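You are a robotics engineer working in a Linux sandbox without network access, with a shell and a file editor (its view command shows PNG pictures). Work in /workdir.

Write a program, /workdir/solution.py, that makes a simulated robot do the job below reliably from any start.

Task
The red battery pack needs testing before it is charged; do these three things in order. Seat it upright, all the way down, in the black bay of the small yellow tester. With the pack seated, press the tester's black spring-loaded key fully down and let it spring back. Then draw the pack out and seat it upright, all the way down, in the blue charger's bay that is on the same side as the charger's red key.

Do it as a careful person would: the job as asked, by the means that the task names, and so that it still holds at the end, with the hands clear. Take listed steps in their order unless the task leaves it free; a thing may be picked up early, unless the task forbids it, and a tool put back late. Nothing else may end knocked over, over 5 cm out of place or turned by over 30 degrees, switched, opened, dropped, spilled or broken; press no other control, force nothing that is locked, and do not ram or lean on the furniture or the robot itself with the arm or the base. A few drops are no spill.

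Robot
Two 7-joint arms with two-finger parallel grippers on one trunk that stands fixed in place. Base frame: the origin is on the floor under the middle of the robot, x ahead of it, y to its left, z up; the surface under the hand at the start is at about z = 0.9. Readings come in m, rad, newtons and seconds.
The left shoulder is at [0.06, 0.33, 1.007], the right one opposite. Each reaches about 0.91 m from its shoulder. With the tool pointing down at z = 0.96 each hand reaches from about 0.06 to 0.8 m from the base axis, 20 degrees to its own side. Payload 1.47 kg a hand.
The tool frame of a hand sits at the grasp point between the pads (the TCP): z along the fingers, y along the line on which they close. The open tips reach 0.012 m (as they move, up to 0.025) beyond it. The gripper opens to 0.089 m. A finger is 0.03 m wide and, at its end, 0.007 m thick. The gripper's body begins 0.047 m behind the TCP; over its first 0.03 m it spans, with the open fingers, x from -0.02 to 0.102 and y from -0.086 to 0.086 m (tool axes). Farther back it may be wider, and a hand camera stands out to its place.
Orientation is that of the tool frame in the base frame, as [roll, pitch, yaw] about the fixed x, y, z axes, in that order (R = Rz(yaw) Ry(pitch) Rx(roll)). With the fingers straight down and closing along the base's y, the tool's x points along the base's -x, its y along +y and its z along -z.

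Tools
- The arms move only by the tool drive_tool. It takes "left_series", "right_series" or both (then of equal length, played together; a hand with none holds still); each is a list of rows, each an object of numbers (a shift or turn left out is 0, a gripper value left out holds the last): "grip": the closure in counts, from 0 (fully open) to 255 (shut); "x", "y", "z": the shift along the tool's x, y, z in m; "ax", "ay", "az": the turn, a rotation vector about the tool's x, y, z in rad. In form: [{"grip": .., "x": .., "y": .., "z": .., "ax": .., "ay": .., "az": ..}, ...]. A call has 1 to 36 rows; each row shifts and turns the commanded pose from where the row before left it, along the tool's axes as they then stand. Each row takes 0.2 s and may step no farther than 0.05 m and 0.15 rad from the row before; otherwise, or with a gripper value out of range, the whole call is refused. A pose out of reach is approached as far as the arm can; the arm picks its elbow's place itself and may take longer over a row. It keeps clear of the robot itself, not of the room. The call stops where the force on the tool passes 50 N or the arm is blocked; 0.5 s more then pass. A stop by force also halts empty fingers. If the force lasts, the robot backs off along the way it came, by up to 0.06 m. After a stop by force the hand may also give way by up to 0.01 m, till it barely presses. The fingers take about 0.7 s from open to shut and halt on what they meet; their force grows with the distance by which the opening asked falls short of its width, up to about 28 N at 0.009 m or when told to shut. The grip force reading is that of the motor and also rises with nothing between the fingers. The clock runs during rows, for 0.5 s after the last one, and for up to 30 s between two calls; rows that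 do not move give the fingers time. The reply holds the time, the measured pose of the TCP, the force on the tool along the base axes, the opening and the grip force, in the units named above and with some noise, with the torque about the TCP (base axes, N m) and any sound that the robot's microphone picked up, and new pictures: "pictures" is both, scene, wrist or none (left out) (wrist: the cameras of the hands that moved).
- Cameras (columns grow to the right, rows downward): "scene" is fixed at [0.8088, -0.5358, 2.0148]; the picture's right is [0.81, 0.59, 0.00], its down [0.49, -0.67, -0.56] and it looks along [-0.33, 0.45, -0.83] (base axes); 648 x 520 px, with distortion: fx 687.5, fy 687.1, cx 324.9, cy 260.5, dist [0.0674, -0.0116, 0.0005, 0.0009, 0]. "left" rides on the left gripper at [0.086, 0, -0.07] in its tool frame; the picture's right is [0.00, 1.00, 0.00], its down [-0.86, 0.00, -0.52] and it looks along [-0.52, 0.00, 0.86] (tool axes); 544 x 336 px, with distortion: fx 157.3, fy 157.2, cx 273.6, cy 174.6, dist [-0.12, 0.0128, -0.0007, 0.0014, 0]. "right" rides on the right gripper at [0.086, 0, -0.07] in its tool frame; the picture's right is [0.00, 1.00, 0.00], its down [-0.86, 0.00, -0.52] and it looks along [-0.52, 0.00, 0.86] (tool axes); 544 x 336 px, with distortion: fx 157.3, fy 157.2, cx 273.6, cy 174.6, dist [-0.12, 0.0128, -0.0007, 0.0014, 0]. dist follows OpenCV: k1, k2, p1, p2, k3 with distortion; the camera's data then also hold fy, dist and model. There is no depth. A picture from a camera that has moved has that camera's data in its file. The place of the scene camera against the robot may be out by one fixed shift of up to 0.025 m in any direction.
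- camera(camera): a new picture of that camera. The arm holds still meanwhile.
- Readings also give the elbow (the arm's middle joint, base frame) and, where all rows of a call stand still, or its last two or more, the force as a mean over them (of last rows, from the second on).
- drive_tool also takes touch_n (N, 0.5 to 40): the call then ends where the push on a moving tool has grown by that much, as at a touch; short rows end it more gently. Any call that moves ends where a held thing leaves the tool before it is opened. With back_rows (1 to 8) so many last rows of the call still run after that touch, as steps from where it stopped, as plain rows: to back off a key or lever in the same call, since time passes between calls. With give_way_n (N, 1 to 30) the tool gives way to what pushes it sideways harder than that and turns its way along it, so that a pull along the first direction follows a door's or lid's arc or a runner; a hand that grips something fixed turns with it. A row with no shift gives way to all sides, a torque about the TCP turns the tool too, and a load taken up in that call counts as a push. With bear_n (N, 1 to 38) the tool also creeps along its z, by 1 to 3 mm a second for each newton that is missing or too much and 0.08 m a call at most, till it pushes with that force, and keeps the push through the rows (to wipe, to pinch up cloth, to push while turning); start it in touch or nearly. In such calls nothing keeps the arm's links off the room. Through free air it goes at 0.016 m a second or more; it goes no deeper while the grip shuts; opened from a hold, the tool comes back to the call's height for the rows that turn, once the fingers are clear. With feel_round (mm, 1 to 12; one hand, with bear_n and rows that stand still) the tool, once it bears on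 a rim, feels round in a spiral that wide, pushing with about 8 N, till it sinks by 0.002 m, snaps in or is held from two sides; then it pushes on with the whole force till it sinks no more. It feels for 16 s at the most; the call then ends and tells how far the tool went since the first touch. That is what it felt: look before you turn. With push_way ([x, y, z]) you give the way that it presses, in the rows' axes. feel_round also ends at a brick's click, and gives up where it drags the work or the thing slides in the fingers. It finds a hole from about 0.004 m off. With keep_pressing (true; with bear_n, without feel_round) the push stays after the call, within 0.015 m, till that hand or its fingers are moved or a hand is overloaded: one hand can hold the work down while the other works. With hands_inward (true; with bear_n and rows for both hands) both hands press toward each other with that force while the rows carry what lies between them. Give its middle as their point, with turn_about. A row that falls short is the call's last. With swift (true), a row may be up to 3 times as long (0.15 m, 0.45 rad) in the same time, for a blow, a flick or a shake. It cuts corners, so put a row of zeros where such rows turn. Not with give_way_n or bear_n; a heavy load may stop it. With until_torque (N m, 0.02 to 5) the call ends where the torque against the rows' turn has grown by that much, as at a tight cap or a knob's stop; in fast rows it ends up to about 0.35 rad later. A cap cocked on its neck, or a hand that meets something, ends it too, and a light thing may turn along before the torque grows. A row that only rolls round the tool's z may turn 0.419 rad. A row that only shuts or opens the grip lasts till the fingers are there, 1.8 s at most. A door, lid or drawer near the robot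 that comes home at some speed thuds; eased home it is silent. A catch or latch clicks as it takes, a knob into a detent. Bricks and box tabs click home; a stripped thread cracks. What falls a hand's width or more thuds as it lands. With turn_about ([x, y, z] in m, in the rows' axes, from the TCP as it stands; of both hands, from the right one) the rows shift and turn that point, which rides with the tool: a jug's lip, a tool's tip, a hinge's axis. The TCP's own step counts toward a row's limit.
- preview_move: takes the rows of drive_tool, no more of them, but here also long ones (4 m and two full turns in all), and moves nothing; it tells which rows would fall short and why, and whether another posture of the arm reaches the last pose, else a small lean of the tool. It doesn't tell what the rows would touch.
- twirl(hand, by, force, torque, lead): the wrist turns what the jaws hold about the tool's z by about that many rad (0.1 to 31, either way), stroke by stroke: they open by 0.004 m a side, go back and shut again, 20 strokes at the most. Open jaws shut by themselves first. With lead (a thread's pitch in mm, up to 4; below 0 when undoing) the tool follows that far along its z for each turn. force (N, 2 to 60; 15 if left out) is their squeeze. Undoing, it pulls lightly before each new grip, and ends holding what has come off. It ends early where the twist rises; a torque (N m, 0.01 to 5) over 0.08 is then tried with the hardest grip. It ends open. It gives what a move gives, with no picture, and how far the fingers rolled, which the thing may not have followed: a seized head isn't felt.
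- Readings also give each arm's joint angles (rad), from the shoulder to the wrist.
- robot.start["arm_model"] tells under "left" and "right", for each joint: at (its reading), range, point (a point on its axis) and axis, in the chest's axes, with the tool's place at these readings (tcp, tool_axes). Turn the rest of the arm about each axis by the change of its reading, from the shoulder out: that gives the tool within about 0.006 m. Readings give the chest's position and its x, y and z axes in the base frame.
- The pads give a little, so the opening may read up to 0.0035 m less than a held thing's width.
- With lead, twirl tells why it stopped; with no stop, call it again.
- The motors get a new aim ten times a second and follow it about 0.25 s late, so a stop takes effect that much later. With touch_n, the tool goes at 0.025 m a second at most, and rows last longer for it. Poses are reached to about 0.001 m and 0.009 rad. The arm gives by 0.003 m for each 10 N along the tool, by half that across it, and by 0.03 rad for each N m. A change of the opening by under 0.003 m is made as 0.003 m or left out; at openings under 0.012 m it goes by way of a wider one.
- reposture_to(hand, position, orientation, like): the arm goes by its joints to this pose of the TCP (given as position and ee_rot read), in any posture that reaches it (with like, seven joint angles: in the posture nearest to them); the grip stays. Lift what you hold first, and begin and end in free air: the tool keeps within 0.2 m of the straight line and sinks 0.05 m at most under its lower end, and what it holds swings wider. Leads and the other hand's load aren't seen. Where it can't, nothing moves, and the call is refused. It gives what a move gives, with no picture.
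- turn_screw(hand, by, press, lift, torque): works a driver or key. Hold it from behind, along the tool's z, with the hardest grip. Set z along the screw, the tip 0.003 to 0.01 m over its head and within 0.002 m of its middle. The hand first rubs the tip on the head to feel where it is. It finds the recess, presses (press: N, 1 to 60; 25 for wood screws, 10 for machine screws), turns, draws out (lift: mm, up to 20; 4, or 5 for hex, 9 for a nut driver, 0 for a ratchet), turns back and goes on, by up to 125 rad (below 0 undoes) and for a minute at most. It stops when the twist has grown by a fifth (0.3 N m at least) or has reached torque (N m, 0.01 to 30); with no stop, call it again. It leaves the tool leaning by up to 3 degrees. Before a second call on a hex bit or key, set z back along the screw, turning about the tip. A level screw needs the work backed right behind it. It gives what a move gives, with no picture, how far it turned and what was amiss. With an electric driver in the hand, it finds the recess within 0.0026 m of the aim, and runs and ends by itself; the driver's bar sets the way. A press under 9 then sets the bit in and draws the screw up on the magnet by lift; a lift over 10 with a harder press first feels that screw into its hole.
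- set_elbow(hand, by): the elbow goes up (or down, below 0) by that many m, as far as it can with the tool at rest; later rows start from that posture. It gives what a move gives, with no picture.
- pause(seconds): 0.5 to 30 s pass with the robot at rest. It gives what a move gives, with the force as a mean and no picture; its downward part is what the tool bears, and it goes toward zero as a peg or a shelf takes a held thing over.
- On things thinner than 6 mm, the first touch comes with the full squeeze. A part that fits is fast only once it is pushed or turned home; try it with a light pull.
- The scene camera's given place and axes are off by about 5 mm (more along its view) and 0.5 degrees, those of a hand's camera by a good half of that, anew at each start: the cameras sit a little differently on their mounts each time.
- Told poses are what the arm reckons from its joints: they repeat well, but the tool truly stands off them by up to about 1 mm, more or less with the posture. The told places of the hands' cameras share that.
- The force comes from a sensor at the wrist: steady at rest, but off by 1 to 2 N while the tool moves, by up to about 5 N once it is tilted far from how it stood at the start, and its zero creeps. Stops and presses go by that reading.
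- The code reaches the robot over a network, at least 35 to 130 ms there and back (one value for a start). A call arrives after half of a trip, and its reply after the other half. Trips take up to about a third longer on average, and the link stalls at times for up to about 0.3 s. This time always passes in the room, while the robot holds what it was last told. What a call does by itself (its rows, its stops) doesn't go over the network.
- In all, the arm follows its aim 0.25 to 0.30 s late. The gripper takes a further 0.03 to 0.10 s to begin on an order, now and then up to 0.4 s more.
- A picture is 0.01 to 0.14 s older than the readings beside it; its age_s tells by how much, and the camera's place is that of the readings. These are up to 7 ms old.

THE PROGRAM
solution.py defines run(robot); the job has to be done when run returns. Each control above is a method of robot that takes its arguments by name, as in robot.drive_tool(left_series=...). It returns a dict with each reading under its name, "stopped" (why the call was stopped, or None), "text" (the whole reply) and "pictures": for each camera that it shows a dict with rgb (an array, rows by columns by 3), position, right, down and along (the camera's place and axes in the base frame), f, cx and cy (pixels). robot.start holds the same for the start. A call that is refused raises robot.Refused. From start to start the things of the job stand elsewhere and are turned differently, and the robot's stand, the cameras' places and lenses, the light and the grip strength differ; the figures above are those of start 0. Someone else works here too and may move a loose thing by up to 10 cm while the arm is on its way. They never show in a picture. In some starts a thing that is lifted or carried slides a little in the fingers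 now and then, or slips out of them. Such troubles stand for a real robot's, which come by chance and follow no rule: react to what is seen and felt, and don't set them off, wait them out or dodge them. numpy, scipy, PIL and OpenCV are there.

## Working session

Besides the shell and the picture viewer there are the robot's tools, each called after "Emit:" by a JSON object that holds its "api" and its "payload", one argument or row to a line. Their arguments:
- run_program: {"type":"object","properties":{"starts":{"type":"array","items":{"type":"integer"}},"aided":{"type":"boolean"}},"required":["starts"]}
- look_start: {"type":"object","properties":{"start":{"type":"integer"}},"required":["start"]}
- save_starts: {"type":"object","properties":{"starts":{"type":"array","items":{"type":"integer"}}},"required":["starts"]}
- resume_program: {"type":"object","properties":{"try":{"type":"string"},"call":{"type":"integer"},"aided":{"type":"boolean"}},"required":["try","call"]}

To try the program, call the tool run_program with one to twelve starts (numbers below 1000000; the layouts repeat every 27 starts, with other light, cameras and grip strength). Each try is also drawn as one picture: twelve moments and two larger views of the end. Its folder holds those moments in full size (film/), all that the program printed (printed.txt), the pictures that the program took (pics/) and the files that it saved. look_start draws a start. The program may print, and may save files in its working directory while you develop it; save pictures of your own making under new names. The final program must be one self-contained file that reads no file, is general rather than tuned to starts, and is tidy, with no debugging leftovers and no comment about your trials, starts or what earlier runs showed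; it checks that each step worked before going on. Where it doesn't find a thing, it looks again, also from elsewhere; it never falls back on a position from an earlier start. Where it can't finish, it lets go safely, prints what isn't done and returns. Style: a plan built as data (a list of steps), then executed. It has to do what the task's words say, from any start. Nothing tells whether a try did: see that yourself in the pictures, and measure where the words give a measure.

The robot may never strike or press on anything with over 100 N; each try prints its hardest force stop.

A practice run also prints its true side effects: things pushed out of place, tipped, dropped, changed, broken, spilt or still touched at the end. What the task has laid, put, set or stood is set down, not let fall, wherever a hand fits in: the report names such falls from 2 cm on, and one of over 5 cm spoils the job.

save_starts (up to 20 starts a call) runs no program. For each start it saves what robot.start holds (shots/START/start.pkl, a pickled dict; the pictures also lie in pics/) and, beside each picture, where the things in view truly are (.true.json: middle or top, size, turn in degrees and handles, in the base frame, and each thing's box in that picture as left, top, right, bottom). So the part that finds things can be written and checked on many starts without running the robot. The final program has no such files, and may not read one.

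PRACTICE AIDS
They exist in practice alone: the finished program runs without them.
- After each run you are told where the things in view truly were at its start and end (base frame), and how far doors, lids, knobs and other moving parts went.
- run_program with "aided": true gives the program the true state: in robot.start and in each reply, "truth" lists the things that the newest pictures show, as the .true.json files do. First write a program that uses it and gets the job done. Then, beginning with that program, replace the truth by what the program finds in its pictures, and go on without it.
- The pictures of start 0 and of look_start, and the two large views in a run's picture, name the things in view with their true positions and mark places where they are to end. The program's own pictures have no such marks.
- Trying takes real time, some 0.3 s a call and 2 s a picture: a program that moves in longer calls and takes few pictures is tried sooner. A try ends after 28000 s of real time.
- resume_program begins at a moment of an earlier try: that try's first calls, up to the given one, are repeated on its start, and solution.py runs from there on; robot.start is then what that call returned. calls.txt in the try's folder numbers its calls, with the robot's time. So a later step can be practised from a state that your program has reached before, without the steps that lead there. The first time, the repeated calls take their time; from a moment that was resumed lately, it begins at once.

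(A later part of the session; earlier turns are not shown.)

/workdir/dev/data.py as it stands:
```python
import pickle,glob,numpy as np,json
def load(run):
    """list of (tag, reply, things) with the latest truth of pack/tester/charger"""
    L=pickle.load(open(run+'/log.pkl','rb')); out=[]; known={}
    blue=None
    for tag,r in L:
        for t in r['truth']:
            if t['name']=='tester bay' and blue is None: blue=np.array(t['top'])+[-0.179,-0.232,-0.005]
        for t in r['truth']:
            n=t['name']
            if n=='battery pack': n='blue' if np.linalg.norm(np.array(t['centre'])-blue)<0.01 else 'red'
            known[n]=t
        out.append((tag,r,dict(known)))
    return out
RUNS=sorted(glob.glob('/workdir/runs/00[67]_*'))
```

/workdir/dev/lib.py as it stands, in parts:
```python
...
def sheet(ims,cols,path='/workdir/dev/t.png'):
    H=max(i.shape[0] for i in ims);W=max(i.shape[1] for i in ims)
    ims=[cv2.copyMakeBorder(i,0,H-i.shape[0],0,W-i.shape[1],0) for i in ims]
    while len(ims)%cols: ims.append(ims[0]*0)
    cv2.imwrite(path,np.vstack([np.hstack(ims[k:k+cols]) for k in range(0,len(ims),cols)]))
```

```bash
cd /workdir && cat dev/cal1.py dev/cal2.py dev/dump.py && ls runs && ls runs/007_start0 2>/dev/null | head; ls shots/0 shots/0/pics; python3 - <<'E'
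import pickle,numpy as np
np.set_printoptions(precision=2,suppress=True,linewidth=200)
m=pickle.load(open('dev/mounts.pkl','rb'))
for k,v in m.items(): print(k,v[:3]*1000,np.degrees(v[3:]))
E
```

```text
from lib import *
from scipy.optimize import least_squares
ims=[]; out={}
for run in sorted(glob.glob('/workdir/runs/007_*')):
    cams=mkcams(); V={'left':[],'right':[]}
    for tag,r,k in load(run):
        if tag in('survey','tester_look','charger_look','s1_near','s2_near','s1_up','key_above','g2_above','s2_up'):
            for c in (r.get('pictures') or {}):
                if c!='scene': V[c].append((tag,mkview(cams,r,c),true_poses(k)))
    for c,vs in V.items():
        if len(vs)<4: continue
        for reach in (7,4,2,2):
            E=[(tag,v.edges(th,p[i],reach,[(p[2],PACK)]),p[i],i) for tag,v,p in vs for i,th in enumerate((TESTER,CHARGER))]
            f=lambda e:np.concatenate([x.misses(p,e) for _,x,p,_ in E])
            s=least_squares(f,cams[c].error,loss='cauchy',f_scale=reach/4,x_scale=[1e-3]*3+[1e-2]*3); cams[c].error=s.x
        print(run[-8:],c,np.round(s.x[:3]*1000,1),np.round(s.x[3:]/DEG,2),'med',np.median(np.abs(s.fun)).round(2),len(s.fun))
        out[run,c]=s.x
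        if run.endswith('start3'):
            for tag,e,p,i in E:
                if (tag,i) in(('tester_look',0),('s1_near',0),('charger_look',1),('s2_near',1)): ims.append(draw(e.view,[((TESTER,CHARGER)[i],p)],120,4,[e]))
pickle.dump(out,open('mounts.pkl','wb')); sheet(ims,3)
from lib import *
from scipy.optimize import least_squares
import scipy.sparse as sp
names='tx ty tz bx by br bz bb kd kx ky cx cy cz ttx tty cbx cby1 cby2'.split()
d0=np.array([70,76,33,29,43,4,58,1,11,-18,-22,80,108,43,14,12,8,-26,26.])
def things(d):
    tx,ty,tz,bx,by,br,bz,bb,kd,kx,ky,cx,cy,cz,ttx,tty,cbx,c1,c2=d
    bay=lambda x,y,f,t:Block((x,y,(f+t)/2),(bx,by,t-f),'dark',br,bb)
    return ([Block((0,0,tz/2),(70,76,tz)),Block((0,0,tz),(tx,ty,0),'yellow'),bay(ttx,tty,tz,bz),Block((kx,ky,tz+1.5),(kd,kd,3),'dark',kd/2,1)],
      [Block((0,0,cz/2),(80,108,cz)),Block((0,0,cz),(cx,cy,0),'blue'),bay(cbx,c1,cz,bz+10),bay(cbx,c2,cz,bz+10)])
M=pickle.load(open('mounts.pkl','rb')); sets=[]
for run in sorted(glob.glob('/workdir/runs/007_*')):
    cams=mkcams(); V={'left':[],'right':[]}
    for tag,r,k in load(run):
        if tag in('survey','tester_look','charger_look','s1_near','s2_near','s1_up','key_above','g2_above','s2_up'):
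            for c in (r.get('pictures') or {}):
                if c!='scene': V[c].append((tag,mkview(cams,r,c),true_poses(k)))
    for c,vs in V.items():
        if len(vs)>=4: cams[c].error=M[run,c]; sets.append((run,c,cams[c],vs))
d=d0.copy()
def support(v,block,pose,px,n,err):
    cam=nudged(v.told,err); P=v.pixels(apply(inverse(cam)@pose,block.vertices))
    return P
for it in range(4):
    th=things(d); rowsJ=[];rowsR=[];per={}
    dth=[things(d+0.05*np.eye(len(d))[j]) for j in range(len(d))]
    for si,(run,c,cam,vs) in enumerate(sets):
        for tag,v,p in vs:
            for i in (0,1):
                for bi in (1,2,3):
                    b=th[i][bi]; others=[(p[2],PACK),(p[i],[x for x in th[i] if x is not b and x.centre[2]>=b.centre[2]])]
                    e=v.edges([b],p[i],2.5,others)
                    if len(e.points)<5: continue
                    r=e.misses(p[i]); J=np.zeros((len(r),len(d)+6*len(sets)))
                    dist=np.linalg.norm(e.points[:,None]-b.vertices,axis=2); near=np.argsort(dist,1)[:,:1]
                    base=e.points.copy()
                    for j in range(len(d)):
                        dv=dth[j][i][bi].vertices-b.vertices
                        if np.abs(dv).max()==0: continue
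                        e.points=base+dv[near[:,0]]; J[:,j]=(e.misses(p[i])-r)/0.05
                    e.points=base
                    for j in range(6):
                        J[:,len(d)+6*si+j]=(e.misses(p[i],cam.error+1e-4*np.eye(6)[j])-r)/1e-4
                    rowsJ.append(J);rowsR.append(r); per.setdefault((i,bi),[]).append(r)
    J=np.vstack(rowsJ);r=np.concatenate(rowsR); w=1/(1+(r/0.5)**2)
    pri=np.r_[np.ones(len(d))*3,np.tile([1/.004]*3+[1/.005]*3,len(sets))**2*3]; pri[[14,15]]=1e6
    x0=np.r_[d-d0,np.concatenate([s[2].error for s in sets])]
    dx=-np.linalg.solve(J.T@(J*w[:,None])+np.diag(pri),J.T@(w*r)+pri*x0)
    d+=dx[:len(d)]
    for si,s in enumerate(sets): s[2].error=s[2].error+dx[len(d)+6*si:len(d)+6*si+6]
    print(np.median(np.abs(r)).round(3),dict(zip(names,d.round(2).tolist())))
print({k:(np.median(np.abs(np.concatenate(v))).round(2),len(np.concatenate(v))) for k,v in per.items()})
pickle.dump({(s[0],s[1]):s[2].error for s in sets},open('mounts.pkl','wb'))
print(np.std([s[2].error for s in sets],0)/[MM,MM,MM,DEG,DEG,DEG],np.mean([s[2].error for s in sets],0)/[MM,MM,MM,DEG,DEG,DEG])
ims=[]
for run,c,cam,vs in sets[:4]:
    tag,v,p=vs[0]; hb=hand_blocks(0.0889); pose=v.hands[c=='right'][0]
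    im=draw(v,[([hb[4],hb[5],hb[8],hb[9]],pose)],None,5); ims.append(im[180*5:275*5,160*5:385*5] )
sheet(ims[:2],1)
import pickle,sys,cv2,numpy as np
# dump.py run cam cols scale crop tag...
run,cam,cols,scale,crop=sys.argv[1:6]; cols=int(cols); scale=float(scale)
L=pickle.load(open(f'{run}/log.pkl','rb')); ims=[]
for i,(t,r) in enumerate(L):
    if (t in sys.argv[6:] or str(i) in sys.argv[6:] or len(sys.argv)==6):
      for c,p in (r.get('pictures') or {}).items():
        if not (c==cam or cam=='all' or (cam=='wrist' and c!='scene')): continue
        im=p['rgb'][:,:,::-1]
        if crop!='-':
            a=[int(v) for v in crop.split(',')]; im=im[a[1]:a[3],a[0]:a[2]]
        im=cv2.resize(im,None,fx=scale,fy=scale,interpolation=cv2.INTER_CUBIC)
        cv2.putText(im,f'{i} {t} {c}',(3,14),0,0.5,(0,255,255),1); ims.append(im)
H=max(i.shape[0] for i in ims);W=max(i.shape[1] for i in ims)
ims=[cv2.copyMakeBorder(i,0,H-i.shape[0],0,W-i.shape[1],0) for i in ims]
while len(ims)%cols: ims.append(ims[0]*0)
cv2.imwrite('/workdir/dev/t.png',np.vstack([np.hstack(ims[k:k+cols]) for k in range(0,len(ims),cols)]))
003_start5
004_start5
005_start5
006_start0
006_start1
006_start2
007_start14
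007_start17
007_start18
007_start19
007_start20
007_start22
007_start23
007_start3
007_start4
007_start6
007_start7
007_start9
shots/0:
pics
start.pkl

shots/0/pics:
000_left.json
000_left.png
000_left.true.json
000_right.json
000_right.png
000_right.true.json
000_scene.json
000_scene.png
000_scene.true.json
('/workdir/runs/007_start14', 'right') [-1.64  0.03 -4.28] [-0.16 -0.27 -0.39]
('/workdir/runs/007_start17', 'left') [1.34 3.54 2.94] [-0.14 -0.13 -0.22]
('/workdir/runs/007_start17', 'right') [ 4.03 -1.22 -3.75] [-0.01 -0.29 -0.07]
('/workdir/runs/007_start18', 'right') [-2.8  -0.99 -3.87] [0.34 0.44 0.03]
('/workdir/runs/007_start19', 'left') [ 1.57  2.74 11.22] [-0.38 -0.05  0.23]
('/workdir/runs/007_start19', 'right') [ 1.91 -3.35 -0.59] [-0.26  0.18  0.23]
('/workdir/runs/007_start20', 'left') [-1.75  0.4  -6.13] [ 0.03 -0.21  0.15]
('/workdir/runs/007_start20', 'right') [-1.04  1.6  -0.36] [ 0.09  0.22 -0.28]
('/workdir/runs/007_start22', 'left') [ 1.13  2.88 -1.28] [ 0.12 -0.25 -0.11]
('/workdir/runs/007_start22', 'right') [-0.65  0.66  0.4 ] [-0.16 -0.05  0.18]
('/workdir/runs/007_start23', 'left') [ 0.63  0.78 -4.03] [-0.14 -0.28  0.35]
('/workdir/runs/007_start23', 'right') [-1.15  3.2  -4.73] [ 0.04  0.12 -0.22]
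('/workdir/runs/007_start3', 'left') [ 3.03 -2.09 -0.72] [-0.28  0.27 -0.26]
('/workdir/runs/007_start4', 'left') [-0.83 -1.14 -0.71] [-0.1  -0.04 -0.11]
('/workdir/runs/007_start4', 'right') [-6.31 -0.83  6.43] [-0.12  0.14 -0.11]
('/workdir/runs/007_start6', 'left') [-2.04  3.98 -0.98] [-0.08  0.31 -0.09]
('/workdir/runs/007_start7', 'left') [-0.43  1.26  1.66] [-0.01 -0.04  0.16]
('/workdir/runs/007_start9', 'left') [ 2.28 -0.95  1.73] [-0.05  0.2  -0.06]
('/workdir/runs/007_start9', 'right') [-2.29 -0.92  3.81] [-0.21 -0.08  0.11]
```

View /workdir/start0/pics/000_scene.png

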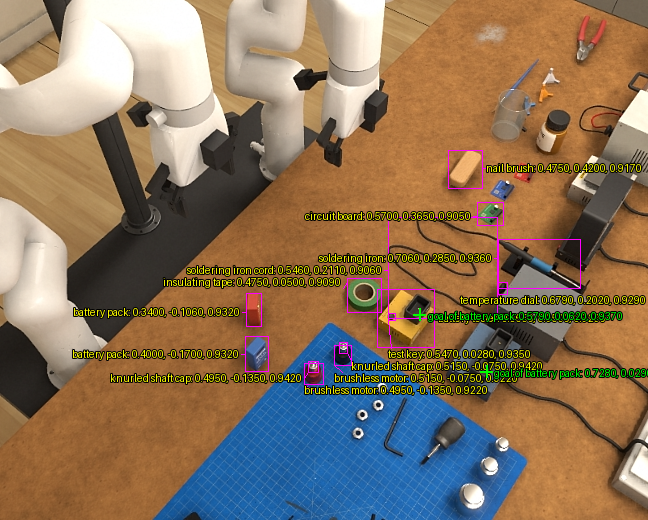

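```bash
cd /workdir && python3 dev/dump.py runs/007_start3 wrist 3 1 - survey tester_look label_look g1_above g1_at g1_held s1_lift s1_near s1_over s1_in s1_up && python3 - <<'E'
import pickle
L=pickle.load(open('/workdir/runs/007_start3/log.pkl','rb'))
print([(i,t,list((r.get('pictures') or {}).keys())) for i,(t,r) in enumerate(L)])
E
```

```text
[(0, 'start', ['scene', 'right', 'left']), (1, 'survey', ['scene', 'right', 'left']), (2, 'park', []), (3, 'tester_look', ['left']), (4, 'tester_look', ['left']), (5, 'label_look', ['left']), (6, 'g1_above', ['left']), (7, 'g1_at', ['left']), (8, 'g1_held', ['scene', 'left']), (9, 's1_lift', ['left']), (10, 's1_near', ['scene', 'left']), (11, 's1_high', []), (12, 's1_over', ['scene', 'left']), (13, 's1_align', []), (14, 's1_in', ['left']), (15, 'p', []), (16, 's1_open', ['left']), (17, 's1_up', ['scene', 'left']), (18, 'key_above', ['left']), (19, 'key_near', ['left']), (20, 'key_press', []), (21, 'key_more', []), (22, 'key_up', []), (23, 'charger_look', ['left']), (24, 'charger_look', ['left']), (25, 'g2_above', ['left']), (26, 'g2_at', ['left']), (27, 'g2_held', ['scene', 'left']), (28, 's2_lift', ['left']), (29, 's2_near', ['scene', 'left']), (30, 's2_high', []), (31, 's2_over', ['scene', 'left']), (32, 's2_align', []), (33, 's2_in', ['left']), (34, 'p', []), (35, 's2_open', ['left']), (36, 's2_up', ['scene', 'left'])]
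```

View /workdir/dev/t.png

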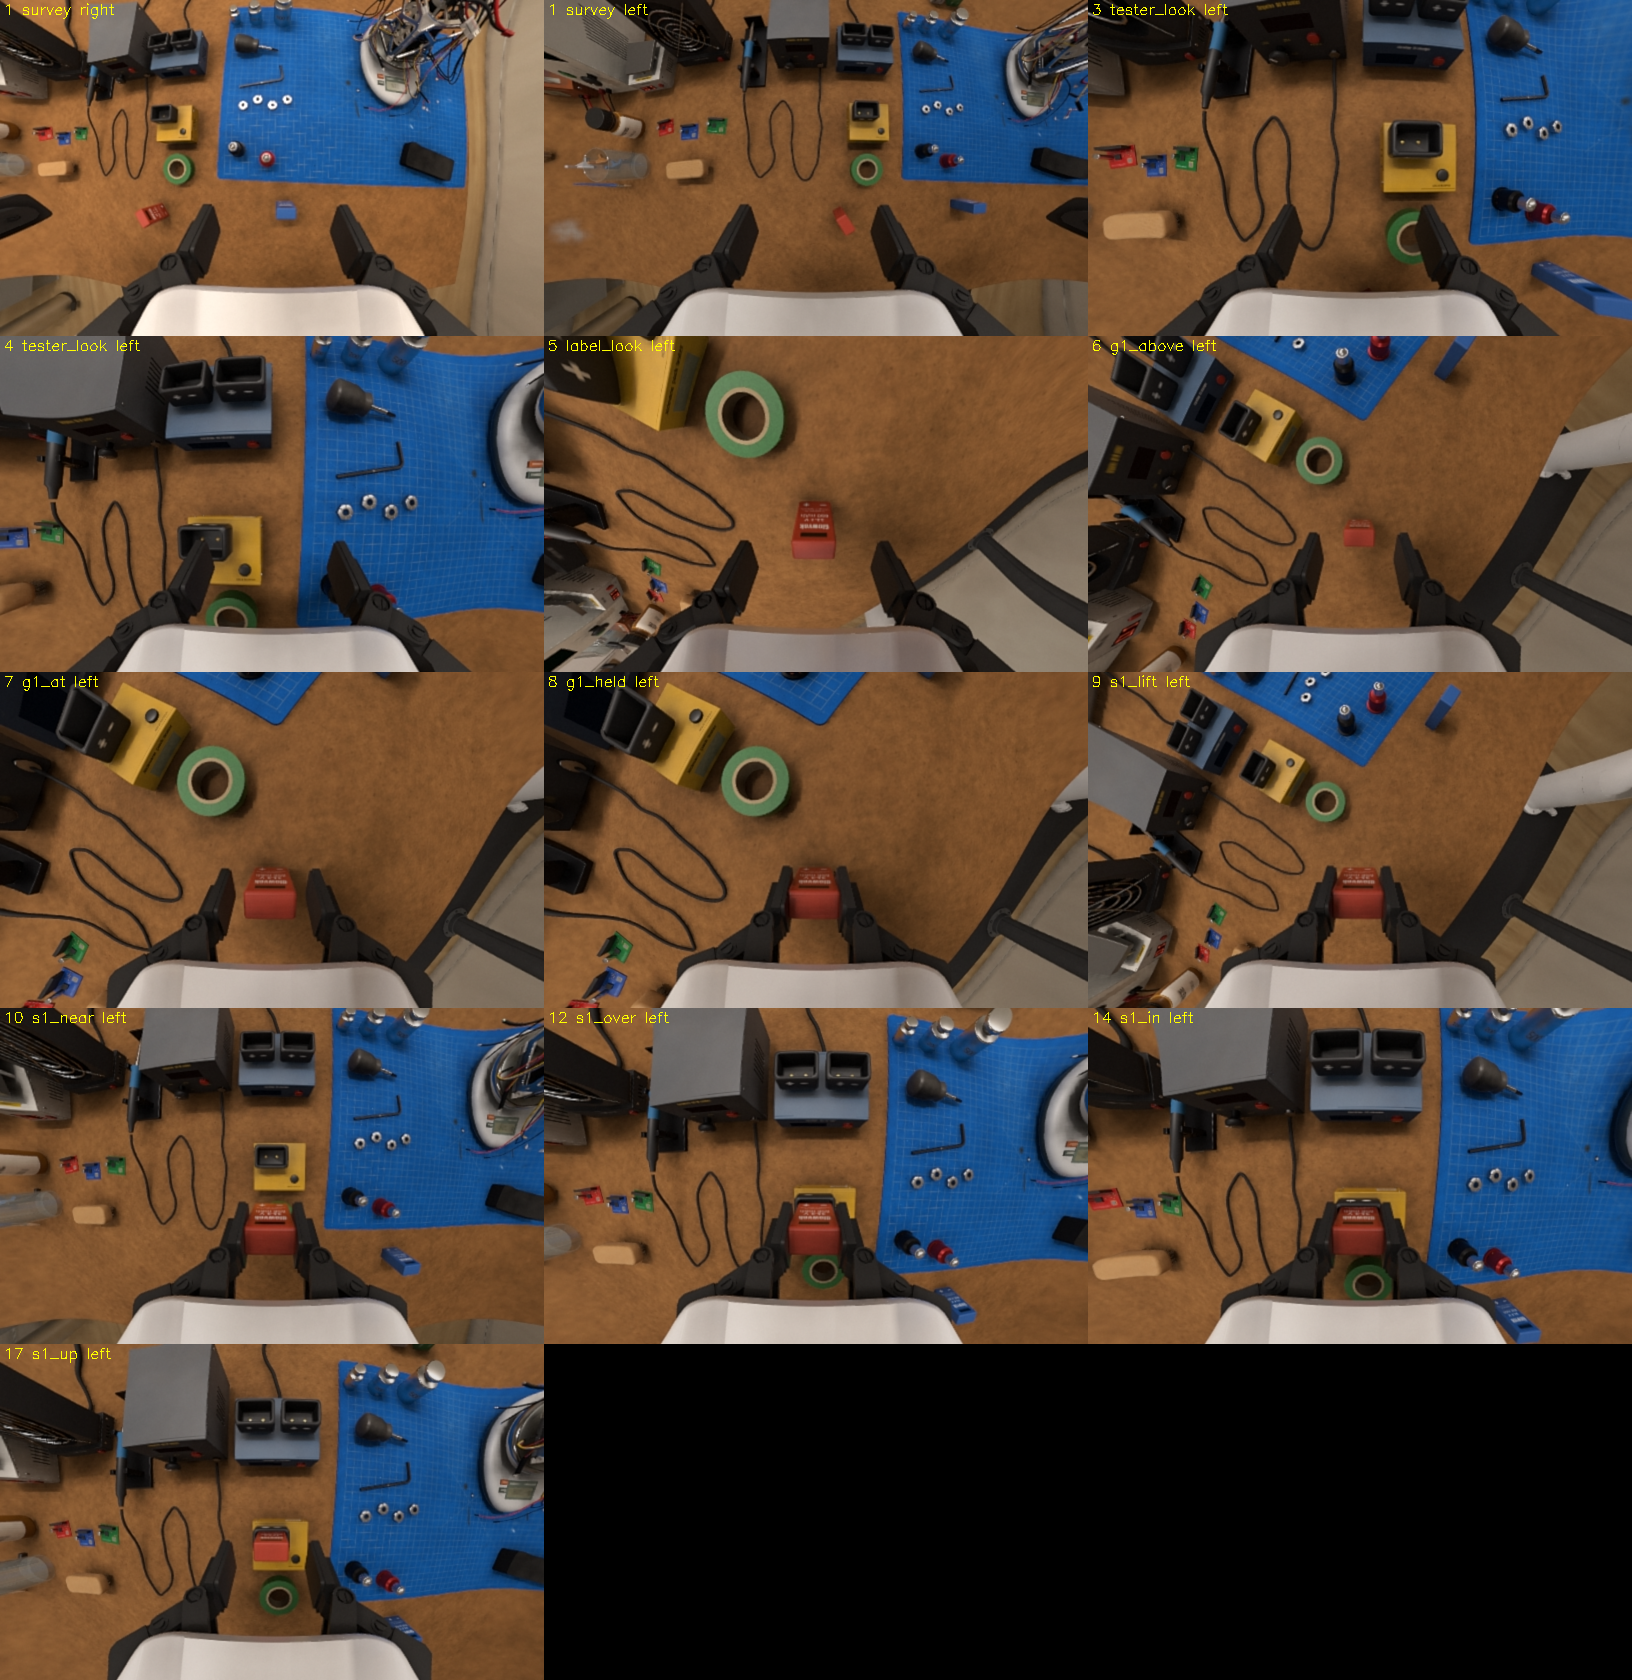

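```bash
cd /workdir/dev && python3 - <<'E'
from lib import *
ims=[]
for run in sorted(glob.glob('/workdir/runs/007_*'))[:2]:
    for tag,r,k in load(run):
        if tag=='survey':
            im=r['pictures']['right']['rgb'][185:300,140:410,::-1]
            im=(255*(im/255.)**0.6).astype(np.uint8)
            ims.append(cv2.resize(im,None,fx=5,fy=5,interpolation=cv2.INTER_CUBIC))
sheet(ims,1)
ims=[]
for run in sorted(glob.glob('/workdir/runs/007_*')):
    for tag,r,k in load(run):
        if tag=='label_look':
            for c,p in r['pictures'].items():
                im=cv2.resize(p['rgb'][145:235,235:305,::-1],None,fx=4,fy=4,interpolation=cv2.INTER_CUBIC)
                cv2.putText(im,f"{k['red']['yaw']}",(3,14),0,0.5,(0,255,255),1); ims.append(im)
sheet(ims,6,'t2.png')
E
```

```text
(no output)
```

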